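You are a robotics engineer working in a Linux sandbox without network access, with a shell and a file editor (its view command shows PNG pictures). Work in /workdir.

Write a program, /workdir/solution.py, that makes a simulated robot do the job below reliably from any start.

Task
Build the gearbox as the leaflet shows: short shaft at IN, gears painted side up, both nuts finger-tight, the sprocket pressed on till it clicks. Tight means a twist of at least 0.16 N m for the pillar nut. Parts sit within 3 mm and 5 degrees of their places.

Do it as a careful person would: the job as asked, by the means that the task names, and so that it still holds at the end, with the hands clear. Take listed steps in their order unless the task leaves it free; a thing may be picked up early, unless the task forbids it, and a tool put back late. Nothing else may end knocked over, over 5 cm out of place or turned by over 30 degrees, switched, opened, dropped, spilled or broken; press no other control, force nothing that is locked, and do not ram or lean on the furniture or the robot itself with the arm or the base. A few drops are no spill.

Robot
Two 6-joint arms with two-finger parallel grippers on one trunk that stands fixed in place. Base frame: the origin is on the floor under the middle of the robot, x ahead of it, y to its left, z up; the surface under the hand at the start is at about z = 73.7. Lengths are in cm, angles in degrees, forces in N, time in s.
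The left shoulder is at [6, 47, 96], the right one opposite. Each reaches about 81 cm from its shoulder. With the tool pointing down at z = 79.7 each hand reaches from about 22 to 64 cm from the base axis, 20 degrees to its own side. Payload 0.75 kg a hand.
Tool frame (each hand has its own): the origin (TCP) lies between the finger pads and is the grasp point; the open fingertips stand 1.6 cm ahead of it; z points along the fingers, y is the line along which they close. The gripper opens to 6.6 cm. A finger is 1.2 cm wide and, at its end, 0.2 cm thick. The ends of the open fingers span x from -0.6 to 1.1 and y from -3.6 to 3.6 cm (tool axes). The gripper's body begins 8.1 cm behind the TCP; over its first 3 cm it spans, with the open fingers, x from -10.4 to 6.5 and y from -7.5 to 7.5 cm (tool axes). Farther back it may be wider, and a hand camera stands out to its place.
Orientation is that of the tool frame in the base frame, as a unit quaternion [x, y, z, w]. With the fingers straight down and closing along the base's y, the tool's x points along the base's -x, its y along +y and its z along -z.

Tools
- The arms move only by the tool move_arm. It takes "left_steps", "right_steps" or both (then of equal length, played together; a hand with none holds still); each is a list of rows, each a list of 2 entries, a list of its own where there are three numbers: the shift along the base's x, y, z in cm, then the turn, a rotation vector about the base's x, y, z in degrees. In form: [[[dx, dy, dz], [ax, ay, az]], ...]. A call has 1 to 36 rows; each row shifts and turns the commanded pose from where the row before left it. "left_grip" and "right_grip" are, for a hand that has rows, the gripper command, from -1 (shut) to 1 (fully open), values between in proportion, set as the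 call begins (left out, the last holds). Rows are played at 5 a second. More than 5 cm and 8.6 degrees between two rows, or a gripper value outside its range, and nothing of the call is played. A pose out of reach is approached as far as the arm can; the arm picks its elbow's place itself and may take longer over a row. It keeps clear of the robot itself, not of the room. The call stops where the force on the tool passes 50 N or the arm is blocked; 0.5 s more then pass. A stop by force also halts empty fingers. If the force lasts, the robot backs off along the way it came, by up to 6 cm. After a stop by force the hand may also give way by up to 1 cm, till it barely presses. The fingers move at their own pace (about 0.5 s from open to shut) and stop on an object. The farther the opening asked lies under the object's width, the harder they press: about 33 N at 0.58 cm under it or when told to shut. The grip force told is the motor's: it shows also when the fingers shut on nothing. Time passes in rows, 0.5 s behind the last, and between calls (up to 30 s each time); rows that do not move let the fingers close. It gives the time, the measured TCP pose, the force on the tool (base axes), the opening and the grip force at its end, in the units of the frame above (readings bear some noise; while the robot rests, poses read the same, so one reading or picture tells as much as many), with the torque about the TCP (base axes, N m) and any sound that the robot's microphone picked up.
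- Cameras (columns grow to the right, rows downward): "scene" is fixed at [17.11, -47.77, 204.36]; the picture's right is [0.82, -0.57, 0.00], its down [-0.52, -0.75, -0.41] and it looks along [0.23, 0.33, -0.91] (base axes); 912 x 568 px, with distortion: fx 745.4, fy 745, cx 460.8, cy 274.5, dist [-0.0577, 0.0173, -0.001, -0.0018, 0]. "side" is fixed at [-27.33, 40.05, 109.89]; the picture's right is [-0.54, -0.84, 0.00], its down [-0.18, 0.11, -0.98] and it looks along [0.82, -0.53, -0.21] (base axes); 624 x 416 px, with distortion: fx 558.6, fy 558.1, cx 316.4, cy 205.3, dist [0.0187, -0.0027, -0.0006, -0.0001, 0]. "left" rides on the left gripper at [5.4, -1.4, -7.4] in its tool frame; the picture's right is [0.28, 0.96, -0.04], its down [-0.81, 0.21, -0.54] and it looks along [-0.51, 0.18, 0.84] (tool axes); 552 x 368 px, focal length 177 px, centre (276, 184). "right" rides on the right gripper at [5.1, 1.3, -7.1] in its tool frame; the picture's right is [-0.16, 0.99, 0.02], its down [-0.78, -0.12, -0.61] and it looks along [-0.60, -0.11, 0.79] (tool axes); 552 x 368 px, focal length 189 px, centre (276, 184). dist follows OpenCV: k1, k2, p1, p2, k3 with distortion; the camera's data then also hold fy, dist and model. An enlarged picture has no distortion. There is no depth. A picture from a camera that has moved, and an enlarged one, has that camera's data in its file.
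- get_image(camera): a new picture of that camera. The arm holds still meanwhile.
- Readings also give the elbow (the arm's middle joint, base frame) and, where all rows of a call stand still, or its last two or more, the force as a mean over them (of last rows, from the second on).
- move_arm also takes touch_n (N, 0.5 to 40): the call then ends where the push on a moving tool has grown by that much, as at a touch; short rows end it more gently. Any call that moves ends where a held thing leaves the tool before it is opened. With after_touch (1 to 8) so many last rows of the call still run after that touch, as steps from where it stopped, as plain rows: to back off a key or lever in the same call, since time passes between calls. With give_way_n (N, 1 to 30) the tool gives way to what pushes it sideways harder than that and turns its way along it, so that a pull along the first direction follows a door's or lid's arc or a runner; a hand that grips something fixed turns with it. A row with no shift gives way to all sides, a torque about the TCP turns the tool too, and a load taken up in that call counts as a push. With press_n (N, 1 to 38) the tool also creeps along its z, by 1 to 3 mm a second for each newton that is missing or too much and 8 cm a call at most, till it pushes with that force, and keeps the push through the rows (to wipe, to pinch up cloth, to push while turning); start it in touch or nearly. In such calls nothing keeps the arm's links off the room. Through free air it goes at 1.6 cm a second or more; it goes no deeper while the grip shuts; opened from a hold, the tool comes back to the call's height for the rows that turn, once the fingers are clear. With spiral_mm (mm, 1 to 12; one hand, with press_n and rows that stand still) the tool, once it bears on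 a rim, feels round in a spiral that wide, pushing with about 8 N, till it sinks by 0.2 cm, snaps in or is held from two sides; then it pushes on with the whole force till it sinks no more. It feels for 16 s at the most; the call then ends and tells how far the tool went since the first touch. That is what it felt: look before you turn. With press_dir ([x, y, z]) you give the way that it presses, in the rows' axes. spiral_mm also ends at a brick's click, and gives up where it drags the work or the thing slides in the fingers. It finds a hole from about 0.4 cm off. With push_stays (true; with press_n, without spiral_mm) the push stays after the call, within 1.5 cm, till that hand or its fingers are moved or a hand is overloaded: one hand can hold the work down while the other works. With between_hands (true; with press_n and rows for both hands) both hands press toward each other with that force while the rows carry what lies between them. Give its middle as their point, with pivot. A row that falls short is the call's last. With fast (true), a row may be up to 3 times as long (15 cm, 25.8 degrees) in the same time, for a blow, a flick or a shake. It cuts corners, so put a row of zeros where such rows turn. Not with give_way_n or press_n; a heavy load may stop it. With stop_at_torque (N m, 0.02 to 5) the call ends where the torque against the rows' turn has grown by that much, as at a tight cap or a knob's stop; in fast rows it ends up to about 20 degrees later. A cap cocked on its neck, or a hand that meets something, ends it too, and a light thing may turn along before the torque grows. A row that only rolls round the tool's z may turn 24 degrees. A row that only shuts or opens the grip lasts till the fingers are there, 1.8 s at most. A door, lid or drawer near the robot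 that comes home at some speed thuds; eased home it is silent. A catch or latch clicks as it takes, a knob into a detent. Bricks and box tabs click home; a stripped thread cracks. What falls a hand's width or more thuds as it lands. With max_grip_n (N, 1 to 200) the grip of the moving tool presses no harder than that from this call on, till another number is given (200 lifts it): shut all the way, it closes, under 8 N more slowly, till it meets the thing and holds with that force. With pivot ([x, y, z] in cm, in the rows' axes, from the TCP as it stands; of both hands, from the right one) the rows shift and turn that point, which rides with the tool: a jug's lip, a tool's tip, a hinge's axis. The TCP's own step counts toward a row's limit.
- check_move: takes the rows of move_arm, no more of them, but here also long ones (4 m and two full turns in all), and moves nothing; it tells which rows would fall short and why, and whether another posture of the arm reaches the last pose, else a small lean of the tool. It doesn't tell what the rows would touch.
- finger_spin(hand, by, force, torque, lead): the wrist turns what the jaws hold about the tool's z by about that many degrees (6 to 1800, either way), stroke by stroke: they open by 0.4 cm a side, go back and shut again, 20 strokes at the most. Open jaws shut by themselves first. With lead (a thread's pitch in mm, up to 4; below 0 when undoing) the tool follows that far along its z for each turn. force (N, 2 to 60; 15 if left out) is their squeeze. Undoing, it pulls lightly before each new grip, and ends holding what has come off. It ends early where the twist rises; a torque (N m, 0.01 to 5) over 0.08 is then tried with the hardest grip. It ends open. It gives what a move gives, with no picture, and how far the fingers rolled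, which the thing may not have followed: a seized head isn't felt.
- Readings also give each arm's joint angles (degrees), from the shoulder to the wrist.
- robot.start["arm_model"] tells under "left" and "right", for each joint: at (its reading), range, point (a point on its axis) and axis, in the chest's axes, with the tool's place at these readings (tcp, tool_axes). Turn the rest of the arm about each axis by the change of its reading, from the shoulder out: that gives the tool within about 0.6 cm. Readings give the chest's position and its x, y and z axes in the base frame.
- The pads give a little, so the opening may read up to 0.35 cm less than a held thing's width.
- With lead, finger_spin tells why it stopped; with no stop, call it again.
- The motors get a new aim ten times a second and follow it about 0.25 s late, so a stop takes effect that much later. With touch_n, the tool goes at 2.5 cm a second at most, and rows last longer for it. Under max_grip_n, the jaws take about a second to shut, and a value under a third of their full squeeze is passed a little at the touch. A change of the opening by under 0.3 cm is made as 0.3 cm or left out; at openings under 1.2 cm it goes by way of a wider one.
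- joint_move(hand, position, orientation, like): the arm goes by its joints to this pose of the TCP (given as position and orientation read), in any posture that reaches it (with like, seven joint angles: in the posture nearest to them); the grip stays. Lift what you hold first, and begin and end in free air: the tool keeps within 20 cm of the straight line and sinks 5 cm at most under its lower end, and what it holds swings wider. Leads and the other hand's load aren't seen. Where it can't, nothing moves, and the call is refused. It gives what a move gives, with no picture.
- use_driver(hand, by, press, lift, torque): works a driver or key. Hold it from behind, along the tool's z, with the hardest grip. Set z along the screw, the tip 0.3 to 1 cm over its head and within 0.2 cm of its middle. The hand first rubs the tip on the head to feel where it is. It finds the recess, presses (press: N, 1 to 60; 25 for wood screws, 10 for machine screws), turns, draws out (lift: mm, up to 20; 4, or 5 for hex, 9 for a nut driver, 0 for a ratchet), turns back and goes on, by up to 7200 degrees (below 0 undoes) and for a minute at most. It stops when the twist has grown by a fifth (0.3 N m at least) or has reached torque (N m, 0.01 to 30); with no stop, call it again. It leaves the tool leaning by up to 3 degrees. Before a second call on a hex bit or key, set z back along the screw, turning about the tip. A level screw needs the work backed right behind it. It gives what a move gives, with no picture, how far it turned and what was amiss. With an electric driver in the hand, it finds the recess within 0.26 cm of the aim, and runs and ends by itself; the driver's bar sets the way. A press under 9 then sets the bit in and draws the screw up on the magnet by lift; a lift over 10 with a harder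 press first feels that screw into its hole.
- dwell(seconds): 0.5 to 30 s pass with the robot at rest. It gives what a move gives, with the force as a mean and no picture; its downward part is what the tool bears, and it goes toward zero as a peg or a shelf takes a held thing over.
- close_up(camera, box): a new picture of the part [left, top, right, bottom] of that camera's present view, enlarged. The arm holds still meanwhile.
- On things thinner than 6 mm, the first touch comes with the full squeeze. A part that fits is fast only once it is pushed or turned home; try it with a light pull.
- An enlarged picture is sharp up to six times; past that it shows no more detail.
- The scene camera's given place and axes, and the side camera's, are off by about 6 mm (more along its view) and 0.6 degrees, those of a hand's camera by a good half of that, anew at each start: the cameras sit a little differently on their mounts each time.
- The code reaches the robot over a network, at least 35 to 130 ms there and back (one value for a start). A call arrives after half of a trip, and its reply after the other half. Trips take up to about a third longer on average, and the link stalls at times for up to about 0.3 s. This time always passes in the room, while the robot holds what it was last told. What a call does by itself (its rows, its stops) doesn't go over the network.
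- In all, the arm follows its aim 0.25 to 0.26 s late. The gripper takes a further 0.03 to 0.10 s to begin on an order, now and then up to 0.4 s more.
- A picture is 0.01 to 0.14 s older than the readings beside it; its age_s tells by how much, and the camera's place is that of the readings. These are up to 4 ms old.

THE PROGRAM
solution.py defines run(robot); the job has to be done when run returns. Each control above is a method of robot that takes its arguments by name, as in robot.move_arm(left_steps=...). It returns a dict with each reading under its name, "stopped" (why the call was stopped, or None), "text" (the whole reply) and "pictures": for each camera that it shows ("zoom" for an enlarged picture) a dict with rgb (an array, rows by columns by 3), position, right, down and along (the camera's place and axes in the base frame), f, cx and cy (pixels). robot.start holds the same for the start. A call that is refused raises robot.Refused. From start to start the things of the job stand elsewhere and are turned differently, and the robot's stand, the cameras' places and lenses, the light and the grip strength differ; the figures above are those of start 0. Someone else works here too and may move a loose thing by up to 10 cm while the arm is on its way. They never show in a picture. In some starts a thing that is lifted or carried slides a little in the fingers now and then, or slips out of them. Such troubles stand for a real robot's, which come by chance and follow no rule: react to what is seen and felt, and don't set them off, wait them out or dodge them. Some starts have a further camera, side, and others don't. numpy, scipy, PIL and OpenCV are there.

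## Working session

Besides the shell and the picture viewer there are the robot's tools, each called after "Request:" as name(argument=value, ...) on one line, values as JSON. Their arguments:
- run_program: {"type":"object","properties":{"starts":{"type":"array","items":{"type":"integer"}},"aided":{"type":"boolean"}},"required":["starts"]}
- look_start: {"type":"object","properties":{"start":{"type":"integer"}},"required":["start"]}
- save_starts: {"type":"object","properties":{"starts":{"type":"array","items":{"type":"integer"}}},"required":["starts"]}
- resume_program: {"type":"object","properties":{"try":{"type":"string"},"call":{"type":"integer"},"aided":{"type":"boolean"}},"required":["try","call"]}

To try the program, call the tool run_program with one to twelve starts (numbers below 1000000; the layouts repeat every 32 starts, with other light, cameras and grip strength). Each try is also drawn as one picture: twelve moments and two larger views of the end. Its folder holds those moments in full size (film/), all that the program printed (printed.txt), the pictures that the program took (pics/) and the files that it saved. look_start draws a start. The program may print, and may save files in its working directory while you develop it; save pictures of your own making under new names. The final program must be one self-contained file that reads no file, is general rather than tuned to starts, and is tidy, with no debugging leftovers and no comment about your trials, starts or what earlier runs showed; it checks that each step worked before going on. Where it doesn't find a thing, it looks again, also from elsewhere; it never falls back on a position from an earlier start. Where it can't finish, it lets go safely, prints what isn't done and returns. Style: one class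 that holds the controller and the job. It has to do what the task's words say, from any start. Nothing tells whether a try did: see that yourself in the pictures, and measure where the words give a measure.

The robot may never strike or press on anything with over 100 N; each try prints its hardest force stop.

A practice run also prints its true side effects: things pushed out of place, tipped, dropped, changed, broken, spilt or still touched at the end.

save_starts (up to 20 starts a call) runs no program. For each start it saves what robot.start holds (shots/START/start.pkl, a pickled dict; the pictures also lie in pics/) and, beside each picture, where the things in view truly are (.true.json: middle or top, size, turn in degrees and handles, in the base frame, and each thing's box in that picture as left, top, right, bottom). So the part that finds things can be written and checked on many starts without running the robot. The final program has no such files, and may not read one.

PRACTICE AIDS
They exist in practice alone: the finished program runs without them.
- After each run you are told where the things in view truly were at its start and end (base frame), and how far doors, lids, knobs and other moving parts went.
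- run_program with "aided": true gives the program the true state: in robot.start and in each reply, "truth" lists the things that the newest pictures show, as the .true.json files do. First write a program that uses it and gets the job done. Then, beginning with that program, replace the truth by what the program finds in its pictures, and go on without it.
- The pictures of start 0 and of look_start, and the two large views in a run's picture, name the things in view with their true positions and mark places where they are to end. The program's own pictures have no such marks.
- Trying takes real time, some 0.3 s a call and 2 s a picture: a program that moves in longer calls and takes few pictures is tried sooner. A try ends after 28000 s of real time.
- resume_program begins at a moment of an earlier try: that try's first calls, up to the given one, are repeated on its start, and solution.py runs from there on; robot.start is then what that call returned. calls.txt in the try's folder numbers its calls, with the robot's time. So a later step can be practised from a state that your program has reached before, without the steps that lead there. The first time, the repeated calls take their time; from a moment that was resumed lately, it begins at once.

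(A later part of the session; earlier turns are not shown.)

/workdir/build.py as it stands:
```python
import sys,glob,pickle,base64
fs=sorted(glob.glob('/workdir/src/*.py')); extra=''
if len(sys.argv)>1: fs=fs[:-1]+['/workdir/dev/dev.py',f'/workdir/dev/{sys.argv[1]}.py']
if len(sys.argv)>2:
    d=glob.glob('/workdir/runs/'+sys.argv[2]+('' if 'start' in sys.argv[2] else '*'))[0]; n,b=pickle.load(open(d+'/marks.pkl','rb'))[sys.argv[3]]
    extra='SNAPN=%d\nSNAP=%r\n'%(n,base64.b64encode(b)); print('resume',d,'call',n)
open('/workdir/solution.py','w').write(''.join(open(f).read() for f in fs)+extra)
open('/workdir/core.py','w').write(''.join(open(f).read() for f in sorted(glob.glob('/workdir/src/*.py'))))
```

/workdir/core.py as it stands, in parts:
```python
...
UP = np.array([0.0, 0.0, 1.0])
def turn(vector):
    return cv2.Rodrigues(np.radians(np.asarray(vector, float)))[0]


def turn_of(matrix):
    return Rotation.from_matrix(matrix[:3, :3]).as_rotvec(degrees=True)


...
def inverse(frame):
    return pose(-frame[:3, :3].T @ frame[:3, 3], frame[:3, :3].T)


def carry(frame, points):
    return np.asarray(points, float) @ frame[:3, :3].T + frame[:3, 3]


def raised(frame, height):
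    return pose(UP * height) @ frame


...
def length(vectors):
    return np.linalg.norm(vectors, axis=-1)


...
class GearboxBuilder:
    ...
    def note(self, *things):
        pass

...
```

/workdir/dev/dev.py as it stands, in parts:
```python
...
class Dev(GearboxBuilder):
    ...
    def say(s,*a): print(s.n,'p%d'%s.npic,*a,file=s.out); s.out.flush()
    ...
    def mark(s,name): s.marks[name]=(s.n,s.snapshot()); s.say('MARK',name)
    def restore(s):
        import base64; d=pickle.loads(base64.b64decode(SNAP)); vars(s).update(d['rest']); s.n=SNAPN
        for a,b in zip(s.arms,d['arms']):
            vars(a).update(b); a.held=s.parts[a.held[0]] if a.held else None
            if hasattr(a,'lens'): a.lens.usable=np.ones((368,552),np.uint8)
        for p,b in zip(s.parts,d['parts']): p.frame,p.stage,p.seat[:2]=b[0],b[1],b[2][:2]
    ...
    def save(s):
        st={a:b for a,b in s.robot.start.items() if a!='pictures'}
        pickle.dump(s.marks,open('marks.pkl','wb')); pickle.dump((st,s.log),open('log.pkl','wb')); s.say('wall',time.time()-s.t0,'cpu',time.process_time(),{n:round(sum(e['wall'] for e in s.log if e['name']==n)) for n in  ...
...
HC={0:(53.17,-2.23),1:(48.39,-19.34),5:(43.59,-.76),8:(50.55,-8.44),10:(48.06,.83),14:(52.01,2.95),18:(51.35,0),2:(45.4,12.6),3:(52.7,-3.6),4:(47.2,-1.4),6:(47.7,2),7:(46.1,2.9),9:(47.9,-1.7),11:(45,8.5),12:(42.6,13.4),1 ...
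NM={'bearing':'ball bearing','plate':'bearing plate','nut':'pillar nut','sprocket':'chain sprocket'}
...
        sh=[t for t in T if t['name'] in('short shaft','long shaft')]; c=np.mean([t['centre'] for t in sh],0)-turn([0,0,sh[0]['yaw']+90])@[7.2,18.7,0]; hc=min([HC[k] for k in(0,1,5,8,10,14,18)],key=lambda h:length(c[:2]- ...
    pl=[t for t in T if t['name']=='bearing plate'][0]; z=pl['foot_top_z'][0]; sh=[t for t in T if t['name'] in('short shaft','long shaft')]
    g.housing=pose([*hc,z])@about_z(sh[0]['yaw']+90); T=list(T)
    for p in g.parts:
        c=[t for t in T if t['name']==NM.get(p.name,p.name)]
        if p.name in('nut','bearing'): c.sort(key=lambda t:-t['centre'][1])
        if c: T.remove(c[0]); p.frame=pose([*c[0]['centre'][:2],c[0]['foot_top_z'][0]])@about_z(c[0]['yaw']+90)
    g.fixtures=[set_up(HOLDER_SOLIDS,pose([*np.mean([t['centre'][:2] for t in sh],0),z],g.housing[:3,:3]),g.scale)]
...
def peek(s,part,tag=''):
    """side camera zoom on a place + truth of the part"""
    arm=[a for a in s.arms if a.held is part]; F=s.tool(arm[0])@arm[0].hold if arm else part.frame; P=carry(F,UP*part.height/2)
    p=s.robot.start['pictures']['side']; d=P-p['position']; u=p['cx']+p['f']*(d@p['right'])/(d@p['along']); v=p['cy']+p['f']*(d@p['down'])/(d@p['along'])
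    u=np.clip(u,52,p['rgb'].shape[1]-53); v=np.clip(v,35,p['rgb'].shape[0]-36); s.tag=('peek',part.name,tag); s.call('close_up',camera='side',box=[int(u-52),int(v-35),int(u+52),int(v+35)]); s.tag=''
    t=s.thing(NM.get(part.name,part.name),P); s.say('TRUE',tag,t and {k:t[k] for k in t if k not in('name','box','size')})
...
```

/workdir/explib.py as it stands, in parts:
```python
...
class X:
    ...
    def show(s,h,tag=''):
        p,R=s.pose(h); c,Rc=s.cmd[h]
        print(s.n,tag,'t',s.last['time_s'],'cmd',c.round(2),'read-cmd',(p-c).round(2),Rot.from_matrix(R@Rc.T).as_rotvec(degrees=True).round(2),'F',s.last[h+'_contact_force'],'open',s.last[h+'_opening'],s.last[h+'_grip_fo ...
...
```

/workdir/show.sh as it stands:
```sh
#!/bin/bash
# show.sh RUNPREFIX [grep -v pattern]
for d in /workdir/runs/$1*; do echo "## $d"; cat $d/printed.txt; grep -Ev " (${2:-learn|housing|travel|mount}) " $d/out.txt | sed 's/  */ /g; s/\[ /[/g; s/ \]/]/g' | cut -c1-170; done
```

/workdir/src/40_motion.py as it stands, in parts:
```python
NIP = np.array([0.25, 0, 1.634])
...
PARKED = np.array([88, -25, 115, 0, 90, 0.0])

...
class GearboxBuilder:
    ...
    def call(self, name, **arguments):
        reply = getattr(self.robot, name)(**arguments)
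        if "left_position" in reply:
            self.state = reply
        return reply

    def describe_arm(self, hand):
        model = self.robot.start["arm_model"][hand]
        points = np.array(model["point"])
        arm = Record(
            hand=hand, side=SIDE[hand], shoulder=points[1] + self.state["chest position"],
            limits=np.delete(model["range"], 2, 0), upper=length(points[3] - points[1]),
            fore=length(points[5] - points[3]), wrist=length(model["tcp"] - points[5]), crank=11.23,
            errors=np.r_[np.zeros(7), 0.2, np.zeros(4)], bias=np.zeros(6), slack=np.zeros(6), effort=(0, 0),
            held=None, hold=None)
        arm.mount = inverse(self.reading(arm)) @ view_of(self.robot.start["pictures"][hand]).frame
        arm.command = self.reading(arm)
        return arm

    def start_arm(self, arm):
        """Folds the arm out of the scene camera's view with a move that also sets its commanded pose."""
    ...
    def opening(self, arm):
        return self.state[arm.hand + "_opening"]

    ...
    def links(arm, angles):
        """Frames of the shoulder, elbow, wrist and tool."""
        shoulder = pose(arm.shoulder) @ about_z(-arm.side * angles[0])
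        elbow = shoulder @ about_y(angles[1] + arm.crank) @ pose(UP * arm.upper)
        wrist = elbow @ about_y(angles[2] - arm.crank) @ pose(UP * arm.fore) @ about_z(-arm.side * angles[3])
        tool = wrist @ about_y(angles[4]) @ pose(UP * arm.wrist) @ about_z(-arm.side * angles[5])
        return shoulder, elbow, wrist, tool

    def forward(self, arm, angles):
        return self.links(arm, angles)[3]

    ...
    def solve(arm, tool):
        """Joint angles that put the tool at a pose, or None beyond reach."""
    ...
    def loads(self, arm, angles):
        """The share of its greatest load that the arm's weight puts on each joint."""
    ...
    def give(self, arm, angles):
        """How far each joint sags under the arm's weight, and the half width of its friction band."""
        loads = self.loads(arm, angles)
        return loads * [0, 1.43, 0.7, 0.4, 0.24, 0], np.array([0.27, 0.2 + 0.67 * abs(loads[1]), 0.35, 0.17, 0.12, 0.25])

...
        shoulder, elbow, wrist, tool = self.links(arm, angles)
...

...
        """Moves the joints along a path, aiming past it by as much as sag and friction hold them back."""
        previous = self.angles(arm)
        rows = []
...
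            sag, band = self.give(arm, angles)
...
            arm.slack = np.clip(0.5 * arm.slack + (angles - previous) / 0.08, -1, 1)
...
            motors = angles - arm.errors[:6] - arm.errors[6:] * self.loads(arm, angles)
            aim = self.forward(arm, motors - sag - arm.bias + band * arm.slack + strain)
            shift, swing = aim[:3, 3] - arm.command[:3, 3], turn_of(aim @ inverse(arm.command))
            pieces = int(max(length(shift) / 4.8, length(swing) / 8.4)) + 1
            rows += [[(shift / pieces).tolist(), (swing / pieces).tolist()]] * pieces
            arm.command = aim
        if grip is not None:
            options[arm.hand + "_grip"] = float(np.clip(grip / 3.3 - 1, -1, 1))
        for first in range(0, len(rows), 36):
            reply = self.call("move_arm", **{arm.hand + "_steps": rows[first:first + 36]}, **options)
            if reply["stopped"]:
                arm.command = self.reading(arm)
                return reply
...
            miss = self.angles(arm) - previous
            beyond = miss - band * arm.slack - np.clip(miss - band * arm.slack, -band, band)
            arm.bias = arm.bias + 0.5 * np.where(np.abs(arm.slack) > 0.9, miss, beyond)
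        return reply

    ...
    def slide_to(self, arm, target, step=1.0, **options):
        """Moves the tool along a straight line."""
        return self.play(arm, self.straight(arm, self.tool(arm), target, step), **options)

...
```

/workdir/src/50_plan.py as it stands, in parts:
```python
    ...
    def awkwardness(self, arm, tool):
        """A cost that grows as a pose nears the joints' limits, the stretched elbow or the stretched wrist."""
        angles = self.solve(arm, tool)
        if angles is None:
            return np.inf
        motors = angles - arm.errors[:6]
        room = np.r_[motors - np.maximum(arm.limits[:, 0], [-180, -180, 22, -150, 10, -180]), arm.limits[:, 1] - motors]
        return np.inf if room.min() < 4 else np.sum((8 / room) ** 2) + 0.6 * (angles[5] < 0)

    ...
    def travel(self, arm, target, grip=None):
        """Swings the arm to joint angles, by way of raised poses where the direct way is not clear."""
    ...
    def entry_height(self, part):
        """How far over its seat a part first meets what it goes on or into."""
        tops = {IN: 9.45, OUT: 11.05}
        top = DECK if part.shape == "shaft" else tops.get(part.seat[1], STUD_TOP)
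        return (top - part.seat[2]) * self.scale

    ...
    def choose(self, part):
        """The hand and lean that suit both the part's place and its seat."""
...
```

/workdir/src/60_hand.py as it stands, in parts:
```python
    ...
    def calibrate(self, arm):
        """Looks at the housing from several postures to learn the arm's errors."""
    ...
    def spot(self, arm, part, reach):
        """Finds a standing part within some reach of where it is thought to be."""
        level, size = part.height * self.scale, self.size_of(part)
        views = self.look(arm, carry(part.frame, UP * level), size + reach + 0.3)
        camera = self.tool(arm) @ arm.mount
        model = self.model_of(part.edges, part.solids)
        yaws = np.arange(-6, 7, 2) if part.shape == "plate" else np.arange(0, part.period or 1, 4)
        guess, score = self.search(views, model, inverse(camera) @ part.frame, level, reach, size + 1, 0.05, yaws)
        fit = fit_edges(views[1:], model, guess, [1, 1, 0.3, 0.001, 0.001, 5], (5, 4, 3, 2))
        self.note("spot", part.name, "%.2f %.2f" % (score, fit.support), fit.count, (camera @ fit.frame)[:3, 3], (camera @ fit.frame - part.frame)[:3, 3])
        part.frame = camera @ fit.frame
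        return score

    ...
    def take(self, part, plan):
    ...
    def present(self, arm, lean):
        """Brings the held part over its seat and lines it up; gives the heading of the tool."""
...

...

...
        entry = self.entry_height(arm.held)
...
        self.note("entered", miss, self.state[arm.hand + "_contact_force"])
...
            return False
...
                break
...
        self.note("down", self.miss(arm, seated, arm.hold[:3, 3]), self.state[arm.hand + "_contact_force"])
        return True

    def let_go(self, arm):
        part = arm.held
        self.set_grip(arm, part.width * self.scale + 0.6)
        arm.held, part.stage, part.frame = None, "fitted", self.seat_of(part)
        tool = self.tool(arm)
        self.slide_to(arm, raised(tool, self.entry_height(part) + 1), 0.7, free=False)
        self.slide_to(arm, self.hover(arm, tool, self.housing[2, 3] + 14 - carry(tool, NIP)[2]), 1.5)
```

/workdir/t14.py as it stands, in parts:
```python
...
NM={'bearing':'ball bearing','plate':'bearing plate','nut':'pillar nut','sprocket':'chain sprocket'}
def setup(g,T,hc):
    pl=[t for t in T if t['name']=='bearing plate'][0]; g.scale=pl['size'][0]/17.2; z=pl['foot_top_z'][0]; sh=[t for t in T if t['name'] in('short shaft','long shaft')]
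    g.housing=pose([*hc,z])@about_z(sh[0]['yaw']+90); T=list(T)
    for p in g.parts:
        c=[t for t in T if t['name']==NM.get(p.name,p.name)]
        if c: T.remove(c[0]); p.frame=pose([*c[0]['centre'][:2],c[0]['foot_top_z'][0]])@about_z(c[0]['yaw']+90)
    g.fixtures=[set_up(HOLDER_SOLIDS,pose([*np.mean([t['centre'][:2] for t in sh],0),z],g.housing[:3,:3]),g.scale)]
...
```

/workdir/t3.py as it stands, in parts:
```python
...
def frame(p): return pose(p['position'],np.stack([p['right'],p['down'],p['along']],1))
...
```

```bash
cd /workdir
python3 - <<'EOF'
s=open('src/40_motion.py').read()
a=s.index("    def play("); b=s.index("        if grip is not None:")
s=s[:a]+'''    def strain(self, arm, angles, push, twist):
        """How far the joints must be aimed past their places to push down (N) and twist about the upright (N m)."""
        shoulder, elbow, wrist, tool = self.links(arm, angles)
        axes = np.array([-arm.side * UP, shoulder[:3, 1], elbow[:3, 1],
                         -arm.side * wrist[:3, 2], wrist[:3, 1], -arm.side * tool[:3, 2]])
        levers = carry(tool, NIP) - [frame[:3, 3] for frame in (shoulder, shoulder, elbow, wrist, wrist, tool)]
        return (twist * axes[:, 2] - push * np.cross(axes, levers)[:, 2] / 100) / STIFFNESS

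    def play(self, arm, path, grip=None, free=True, push=0, twist=0, **options):
        """Moves the joints along a path, aiming past it by as much as sag and friction hold them back."""
        previous = self.angles(arm)
        rows = []
        for angles, effort in zip(path, np.linspace(arm.effort, (push, twist), len(path) + 1)[1:]):
            sag, band = self.give(arm, angles)
            strain = self.strain(arm, angles, *effort)
            arm.slack = np.clip(0.5 * arm.slack + (angles - previous) / 0.08, -1, 1)
            previous, arm.effort = angles, effort
            motors = angles - arm.errors[:6] - arm.errors[6:] * self.loads(arm, angles)
            aim = self.forward(arm, motors - sag - arm.bias + band * arm.slack + strain)
            shift, swing = aim[:3, 3] - arm.command[:3, 3], turn_of(aim @ inverse(arm.command))
            pieces = int(max(length(shift) / 4.8, length(swing) / 8.4)) + 1
            rows += [[(shift / pieces).tolist(), (swing / pieces).tolist()]] * pieces
            arm.command = aim
'''+s[b:]
s=s.replace("held=None, hold=None)","effort=(0, 0),\n            held=None, hold=None)")
s=s.replace("PARKED = ","STIFFNESS = np.array([1.7, 2.5, 4.0, 0.45, 0.7, 0.36])\nPARKED = ")
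s=s.replace("        if free:\n","        if free and not any(arm.effort):\n")
open('src/40_motion.py','w').write(s)

s=open('src/60_hand.py').read()
s=s.replace("[1, 1, 0.001, 0.001, 0.001, 5], (4, 3, 2))","[1, 1, 0.3, 0.001, 0.001, 5], (5, 4, 3, 2))")
a=s.index("    def lower("); b=s.index("    def let_go")
s=s[:a]+'''    def bear(self, arm, tool, push, rows=4):
        """Holds a pose while the downward push changes; the last rows sink a little so that friction is overcome."""
        path = [self.solve(arm, raised(tool, height)) for height in np.linspace(0.0, -0.1 * rows, rows) * (push > 0)]
        return self.play(arm, path, free=False, push=push)

    def lower(self, arm, seated, pushes=(4,)):
        entry = self.entry_height(arm.held)
        self.slide_to(arm, raised(seated, entry - 1.0), 0.25, free=False)
        miss = self.miss(arm, raised(seated, entry - 1.0), arm.hold[:3, 3])
        self.note("entered", miss, self.state[arm.hand + "_contact_force"])
        if miss[2] > 0.85:
            return False
        if miss[2] < 0.4:
            self.slide_to(arm, seated, 0.5, free=False)
        for push in pushes:
            miss = self.miss(arm, seated, arm.hold[:3, 3])
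            if miss[2] < 0.12 and arm.held.shape != "sprocket":
                break
            self.bear(arm, raised(seated, miss[2]), push)
            self.note("push", push, self.miss(arm, seated, arm.hold[:3, 3]), turn_of(inverse(seated) @ self.tool(arm)), self.state[arm.hand + "_contact_force"], self.opening(arm))
        miss = self.miss(arm, seated, arm.hold[:3, 3])
        if arm.effort[0]:
            self.bear(arm, raised(seated, max(miss[2], 0)), 0)
        self.note("down", self.miss(arm, seated, arm.hold[:3, 3]), self.state[arm.hand + "_contact_force"])
        return True

'''+s[b:]
open('src/60_hand.py','w').write(s)
s=open('src/50_plan.py').read()
s=s.replace("np.sum((8 / room) ** 2)","np.sum((8 / room) ** 2) + 0.6 * (angles[5] < 0)")
open('src/50_plan.py','w').write(s)
s=open('dev/dev.py').read()
s=s.replace("def setup(g,T,hc):\n","def setup(g,T,hc=None):\n    if hc is None:\n        sh=[t for t in T if t['name'] in('short shaft','long shaft')]; c=np.mean([t['centre'] for t in sh],0)-turn([0,0,sh[0]['yaw']+90])@[7.2,18.7,0]; hc=min([HC[k] for k in(0,1,5,8,10,14,18)],key=lambda h:length(c[:2]-h))\n")
s=s.replace("    s.tag=('peek'","    u=np.clip(u,52,p['rgb'].shape[1]-53); v=np.clip(v,35,p['rgb'].shape[0]-36); s.tag=('peek'")
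open('dev/dev.py','w').write(s)
EOF
cat > dev/phys1.py <<'EOF'
def run(robot):
    x=Dev(robot)
    try:
        for a in x.arms: x.start_arm(a)
        x.call('get_image',camera='scene'); setup(x,x.things)
        for a in x.arms[::-1]:
            x.calibrate(a); x.say(a.errors)
            if a.side<0: x.travel(a,np.array([-10,15,90,30,50,100.]))
        cur=x.arms[0]
        for p in x.parts: p.frame[2,3]=x.housing[2,3]+(.42 if p.shape=='shaft' else 0)
        for i,p in enumerate(x.parts[:11]):
            x.mark('p%d'%i); o=x.choose(p); x.say('=====',p.name,o.arm.hand,o.lean,o.t,o.f)
            if o.arm is not cur: x.travel(cur,np.array([-10,15,90,30,50,100.])); cur=o.arm
            x.take(p,o); seated=x.present(cur,o.lean); x.mark('l%d'%i)
            ok=x.lower(cur,seated,(4,8,12,17,22,28) if p.shape=='bearing' else (4,8))
            if not ok or i>7: x.peek(p,'lowered')
            if not ok: break
            x.let_go(cur)
            if i>7: x.peek(p,'left')
        x.mark('end')
    except Exception: traceback.print_exc()
    x.save()
EOF
python3 build.py phys1
```

```text
(no output)
```

Request:
run_program(starts=[0,5,10,14], aided=true)

```text
start 0: the program ran to its end; ended at 414 s after 285 calls; force stops 0; side effects: gear input is still touched; picture: runs/013_start0/film.png
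truly, at the start (base frame, cm): short shaft middle [57.1, 19.8, 78.1], turned -83.0 degrees; long shaft middle [57.8, 14.6, 78.9], turned -83.0 degrees; small red gear middle [55.0, 10.4, 74.4], turned 148.0 degrees; large red gear middle [38.1, -11.3, 74.4], turned -75.0 degrees; large yellow gear middle [45.5, 12.2, 74.4], turned 136.0 degrees; small yellow gear middle [45.2, -13.9, 74.4], turned -45.0 degrees; small blue gear middle [62.2, -22.5, 74.4], turned -50.0 degrees; large blue gear middle [44.7, -24.5, 74.4], turned -99.0 degrees; ball bearing middle [51.4, 17.2, 74.4], turned 104.0 degrees; ball bearing middle [53.8, -30.3, 74.4], turned 38.0 degrees; bearing plate middle [39.6, 3.8, 74.3], turned -81.0 degrees; pillar nut middle [59.9, -16.9, 74.4], turned 128.0 degrees; pillar nut middle [44.4, 1.1, 74.4], turned 175.0 degrees; chain sprocket middle [33.0, 6.0, 74.4], turned 137.0 degrees; oil pipe middle [43.1, -43.2, 76.8], turned -83.0 degrees; tappet bucket middle [47.7, -41.4, 75.1], turned -36.0 degrees
truly, at the end (base frame, cm): short shaft middle [52.7, -0.2, 78.7], turned -89.0 degrees; long shaft middle [53.1, -4.0, 79.4], turned -74.0 degrees; small red gear middle [52.7, -0.1, 77.7], turned 173.0 degrees; large red gear middle [53.1, -4.0, 77.7], turned -110.0 degrees; large yellow gear middle [52.7, -0.1, 79.0], turned 170.0 degrees; small yellow gear middle [53.1, -4.1, 79.0], turned -51.0 degrees; small blue gear middle [52.8, -0.2, 80.4], turned -23.0 degrees; large blue gear middle [53.1, -4.0, 80.4], turned -123.0 degrees; ball bearing middle [45.6, 14.5, 74.4], turned 104.0 degrees; ball bearing middle [53.8, -30.3, 74.4], turned 38.0 degrees; bearing plate middle [39.6, 3.8, 74.3], turned -81.0 degrees; pillar nut middle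 [59.9, -16.9, 74.4], turned 128.0 degrees; pillar nut middle [44.4, 1.1, 74.4], turned 175.0 degrees; chain sprocket middle [33.0, 6.0, 74.4], turned 137.0 degrees; gearbox leaflet middle [76.8, 8.3, 86.3], turned -80.0 degrees; tappet bucket middle [64.1, -45.6, 75.1], turned -31.0 degrees

start 5: the program ran to its end; ended at 393 s after 274 calls; force stops 0; side effects: gear output is still touched; picture: runs/013_start5/film.png
truly, at the start (base frame, cm): short shaft middle [50.8, 14.5, 78.5], turned -90.0 degrees; long shaft middle [50.8, 20.1, 79.3], turned -90.0 degrees; small red gear middle [43.9, -16.8, 74.6], turned -157.0 degrees; large red gear middle [32.3, -20.0, 74.6], turned 18.0 degrees; large yellow gear middle [38.9, 13.3, 74.6], turned 30.0 degrees; small yellow gear middle [45.9, 12.8, 74.6], turned -86.0 degrees; small blue gear middle [42.8, 21.5, 74.6], turned -72.0 degrees; large blue gear middle [24.8, -21.2, 74.6], turned -69.0 degrees; ball bearing middle [39.4, -26.7, 74.6], turned -25.0 degrees; ball bearing middle [52.3, -8.7, 74.6], turned 3.0 degrees; bearing plate middle [28.7, 1.7, 74.5], turned 81.0 degrees; pillar nut middle [38.9, 19.6, 74.6], turned 46.0 degrees; pillar nut middle [31.3, 15.4, 74.6], turned 60.0 degrees; chain sprocket middle [33.3, -11.6, 74.7], turned 173.0 degrees; tappet bucket middle [36.5, -35.0, 75.2], turned -49.0 degrees; gearbox leaflet middle [67.9, 2.9, 86.2], turned -92.0 degrees
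truly, at the end (base frame, cm): short shaft middle [43.8, 0.9, 79.1], turned -88.0 degrees; long shaft middle [43.9, -3.2, 79.9], turned -83.0 degrees; small red gear middle [43.9, 0.9, 78.1], turned -178.0 degrees; large red gear middle [43.9, -3.2, 78.1], turned -30.0 degrees; large yellow gear middle [43.9, 0.9, 79.5], turned 34.0 degrees; small yellow gear middle [43.9, -3.2, 79.5], turned -113.0 degrees; small blue gear middle [43.8, 0.9, 80.9], turned -58.0 degrees; large blue gear middle [27.3, -15.8, 74.6], turned -69.0 degrees; ball bearing middle [39.4, -26.7, 74.6], turned -25.0 degrees; ball bearing middle [52.3, -8.7, 74.6], turned 3.0 degrees; bearing plate middle [28.7, 1.7, 74.5], turned 81.0 degrees; pillar nut middle [38.9, 19.6, 74.6], turned 46.0 degrees; pillar nut middle [31.3, 15.4, 74.6], turned 60.0 degrees; chain sprocket middle [33.3, -11.6, 74.7], turned 173.0 degrees; gearbox leaflet middle [67.9, 2.9, 86.2], turned -92.0 degrees; spark plug boot middle [54.8, 57.5, 74.8], turned -85.0 degrees

start 10: the program ran to its end; ended at 498 s after 361 calls; force stops 0; side effects: none; picture: runs/013_start10/film.png
truly, at the start (base frame, cm): short shaft middle [54.6, 22.9, 78.9], turned -89.0 degrees; long shaft middle [54.7, 17.3, 79.7], turned -89.0 degrees; small red gear middle [37.8, 4.1, 75.0], turned 8.0 degrees; large red gear middle [47.0, -23.3, 75.0], turned -142.0 degrees; large yellow gear middle [47.4, -13.2, 75.0], turned -22.0 degrees; small yellow gear middle [56.4, 11.3, 75.0], turned -5.0 degrees; small blue gear middle [43.3, 24.4, 75.0], turned 42.0 degrees; large blue gear middle [39.4, -10.0, 75.0], turned -132.0 degrees; ball bearing middle [56.9, -9.6, 75.0], turned -3.0 degrees; ball bearing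 middle [42.6, 17.9, 75.0], turned 72.0 degrees; bearing plate middle [31.1, 5.3, 74.9], turned -105.0 degrees; pillar nut middle [37.0, 24.6, 75.0], turned 59.0 degrees; pillar nut middle [58.3, -20.1, 75.0], turned -178.0 degrees; chain sprocket middle [29.6, -32.1, 75.1], turned -38.0 degrees; oil pipe middle [34.0, -38.5, 77.4], turned -89.0 degrees; tappet bucket middle [40.7, -35.7, 75.6], turned -37.0 degrees
truly, at the end (base frame, cm): short shaft middle [48.0, 3.5, 79.5], turned -102.0 degrees; long shaft middle [48.1, -0.7, 80.3], turned -89.0 degrees; small red gear middle [48.0, 3.5, 78.5], turned 10.0 degrees; large red gear middle [48.2, -0.6, 78.5], turned -156.0 degrees; large yellow gear middle [48.0, 3.5, 79.9], turned -41.0 degrees; small yellow gear middle [48.1, -0.7, 79.9], turned -33.0 degrees; small blue gear middle [48.0, 3.5, 81.3], turned 70.0 degrees; large blue gear middle [31.7, -11.0, 75.0], turned -132.0 degrees; ball bearing middle [48.1, -0.7, 81.3], turned 15.0 degrees; ball bearing middle [48.0, 3.5, 82.7], turned 99.0 degrees; bearing plate middle [48.1, 1.4, 83.2], turned -89.0 degrees; pillar nut middle [37.0, 24.6, 75.0], turned 59.0 degrees; pillar nut middle [58.3, -20.1, 75.0], turned -178.0 degrees; chain sprocket middle [29.6, -32.1, 75.1], turned -38.0 degrees; tappet bucket middle [55.0, -43.3, 75.6], turned -71.0 degrees; gearbox leaflet middle [73.1, -7.0, 86.7], turned -83.0 degrees

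start 14: the program ran to its end; ended at 124 s after 72 calls; force stops 0; side effects: gear input is still touched; picture: runs/013_start14/film.png
truly, at the start (base frame, cm): short shaft middle [63.6, 21.9, 78.7], turned -102.0 degrees; long shaft middle [62.4, 16.6, 79.5], turned -102.0 degrees; small red gear middle [52.6, 16.8, 74.9], turned -54.0 degrees; large red gear middle [44.7, -13.8, 74.9], turned 50.0 degrees; large yellow gear middle [49.7, -23.6, 74.9], turned -132.0 degrees; small yellow gear middle [59.2, -7.6, 74.9], turned -23.0 degrees; small blue gear middle [49.8, 25.0, 74.9], turned -107.0 degrees; large blue gear middle [30.6, -10.8, 74.9], turned 123.0 degrees; ball bearing middle [55.8, -30.1, 74.9], turned -77.0 degrees; ball bearing middle [42.3, -1.7, 74.9], turned -22.0 degrees; bearing plate middle [34.6, 6.3, 74.8], turned -108.0 degrees; pillar nut middle [36.3, 27.0, 74.9], turned 52.0 degrees; pillar nut middle [59.3, 4.7, 74.9], turned 33.0 degrees; chain sprocket middle [44.8, 10.1, 75.0], turned -118.0 degrees; oil pipe middle [29.2, -32.9, 77.7], turned -102.0 degrees; tappet bucket middle [38.3, -30.1, 75.6], turned -76.0 degrees
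truly, at the end (base frame, cm): short shaft middle [52.8, 4.2, 81.4], turned -131.0 degrees; long shaft middle [62.4, 16.6, 79.5], turned -102.0 degrees; small red gear middle [52.6, 16.8, 74.9], turned -54.0 degrees; large red gear middle [44.7, -13.8, 74.9], turned 50.0 degrees; large yellow gear middle [49.7, -23.6, 74.9], turned -132.0 degrees; small yellow gear middle [59.2, -7.6, 74.9], turned -23.0 degrees; small blue gear middle [49.8, 25.0, 74.9], turned -107.0 degrees; large blue gear middle [30.6, -10.8, 74.9], turned 123.0 degrees; ball bearing middle [55.8, -30.1, 74.9], turned -77.0 degrees; ball bearing middle [42.3, -1.7, 74.9], turned -22.0 degrees; bearing plate middle [34.6, 6.3, 74.8], turned -108.0 degrees; pillar nut middle [36.3, 27.0, 74.9], turned 52.0 degrees; pillar nut middle [59.3, 4.7, 74.9], turned 33.0 degrees; chain sprocket middle [44.8, 10.1, 75.0], turned -118.0 degrees; valve gear leaflet middle [62.6, -56.8, 88.2], turned -79.0 degrees; gearbox leaflet middle [78.9, 1.9, 88.2], turned -106.0 degrees
```

```bash
cd /workdir; ./show.sh 013 'learn|housing|travel|mount|over|spot|hold|at grasp|gripped|lined|MARK' | awk '/^##/{p=0;print} /===== bearing/{p=1} p||/REPLY|push|wall|Error|line |TRUE/'
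```

```text
## /workdir/runs/013_start0
72 p39 push 4 [0.08 -0.02 -0.06] [0.09 0.24 0.25] [0.3, 0.4, 9.8] 1.02
126 p59 push 4 [0. 0.07 -0.] [-0.07 0.22 0.34] [-7.3, 7.6, 9.4] 2.74
262 p109 ===== bearing left 30 0.7580168514183176 0.8649125282667312
284 p119 entered [0.3 -0.23 0.86] [-0.1, 0.4, 7.8]
285 p120 TRUE lowered {'centre': [45.6, 14.5, 74.4], 'yaw': 104.0, 'tilt': 0, 'foot_top_z': [73.7, 75.0]}
285 p120 wall 394.32721614837646 cpu 21.248200574 {'move_arm': 325, 'joint_move': 2, 'close_up': 20, 'get_image': 28}
## /workdir/runs/013_start10
233 p99 push 4 [0.04 -0.06 -0.09] [-0.14 0.32 -0.14] [0.2, 0.3, 10.9] 3.3
264 p109 push 4 [0.02 0.1 4.48] [0.11 0.45 -0.2] [-3.0, -3.5, 12.5] 0.0
265 p109 push 8 [0.14 0.07 4.45] [-0.04 0.46 -0.24] [-0.6, 0.5, 19.4] 0.0
269 p109 ===== bearing left 30 0.30126648426419395 0.5673352604175301
292 p119 entered [0.09 -0.2 0.71] [-3.4, 2.6, 6.6]
293 p119 push 4 [-0.06 0.02 0.83] [-0.19 -0.13 0.25] [-1.7, 1.4, 7.4] 2.66
294 p119 push 8 [-0.1 0.1 -0.06] [-0.32 -0.34 0.17] [1.0, 0.2, 12.9] 2.66
295 p119 down [-0.04 -0. -0.07] [0.1, 0.0, -0.5]
296 p120 TRUE lowered {'centre': [48.0, 3.4, 82.7], 'yaw': 99.0, 'tilt': 1, 'foot_top_z': [82.0, 83.3]}
300 p121 TRUE left {'centre': [48.0, 3.5, 82.7], 'yaw': 99.0, 'tilt': 0, 'foot_top_z': [82.0, 83.3]}
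300 p121 ===== bearing right 30 0.9200654713890655 0.6090641016277429
322 p131 entered [0.15 0.17 0.59] [1.9, 1.4, 5.5]
323 p131 push 4 [-0.11 -0.05 2.13] [0.16 -0.12 -0.31] [-1.3, -0.9, 6.7] 2.66
324 p131 push 8 [-0.19 -0.18 0.56] [0.5 -0.87 -0.09] [3.2, 4.8, 8.3] 2.66
325 p131 push 12 [-0.16 -0.23 -1.34] [0.45 -0.96 -0.34] [6.8, 7.0, 11.8] 2.66
326 p131 down [-0.19 -0.2 -1.29] [10.2, 9.5, -9.2]
327 p132 TRUE lowered {'centre': [48.0, -0.8, 81.3], 'yaw': 15.0, 'tilt': 2, 'foot_top_z': [80.6, 82.0]}
331 p133 TRUE left {'centre': [48.1, -0.7, 81.3], 'yaw': 15.0, 'tilt': 1, 'foot_top_z': [80.6, 82.0]}
331 p133 ===== plate left 30 0.34845446671207503 0.48417454621218237
355 p143 entered [0.04 -0.01 -0.02] [1.1, -0.5, 2.1]
356 p143 down [0.07 -0.02 0.1] [0.8, -1.1, 1.7]
357 p144 TRUE lowered {'centre': [48.1, 1.4, 83.4], 'yaw': -88.0, 'tilt': 3, 'foot_top_z': [82.6, 84.2]}
361 p145 TRUE left {'centre': [48.1, 1.4, 83.2], 'yaw': -89.0, 'tilt': 0, 'foot_top_z': [82.6, 83.8]}
361 p145 wall 509.4596998691559 cpu 27.511229985 {'get_image': 30, 'move_arm': 426, 'joint_move': 2, 'close_up': 25}
## /workdir/runs/013_start14
72 p40 TRUE lowered {'centre': [52.8, 4.2, 81.4], 'yaw': -131.0, 'tilt': 2, 'foot_top_z': [77.3, 85.6]}
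72 p40 wall 110.10140919685364 cpu 8.426296402 {'move_arm': 84, 'get_image': 10, 'joint_move': 3, 'close_up': 6}
## /workdir/runs/013_start5
104 p49 push 4 [0.05 -0. -0.05] [0.1 0.02 0.41] [-3.7, 4.7, 9.1] 1.09
161 p69 push 4 [0.09 -0.05 0.02] [-0.24 0.1 -0.1] [-7.5, -6.7, 10.5] 5.1
274 p110 TRUE lowered {'centre': [27.3, -15.8, 74.6], 'yaw': -69.0, 'tilt': 0, 'foot_top_z': [73.9, 75.3]}
274 p110 wall 381.2682161331177 cpu 23.545806049 {'move_arm': 310, 'joint_move': 2, 'get_image': 27, 'close_up': 19}
```

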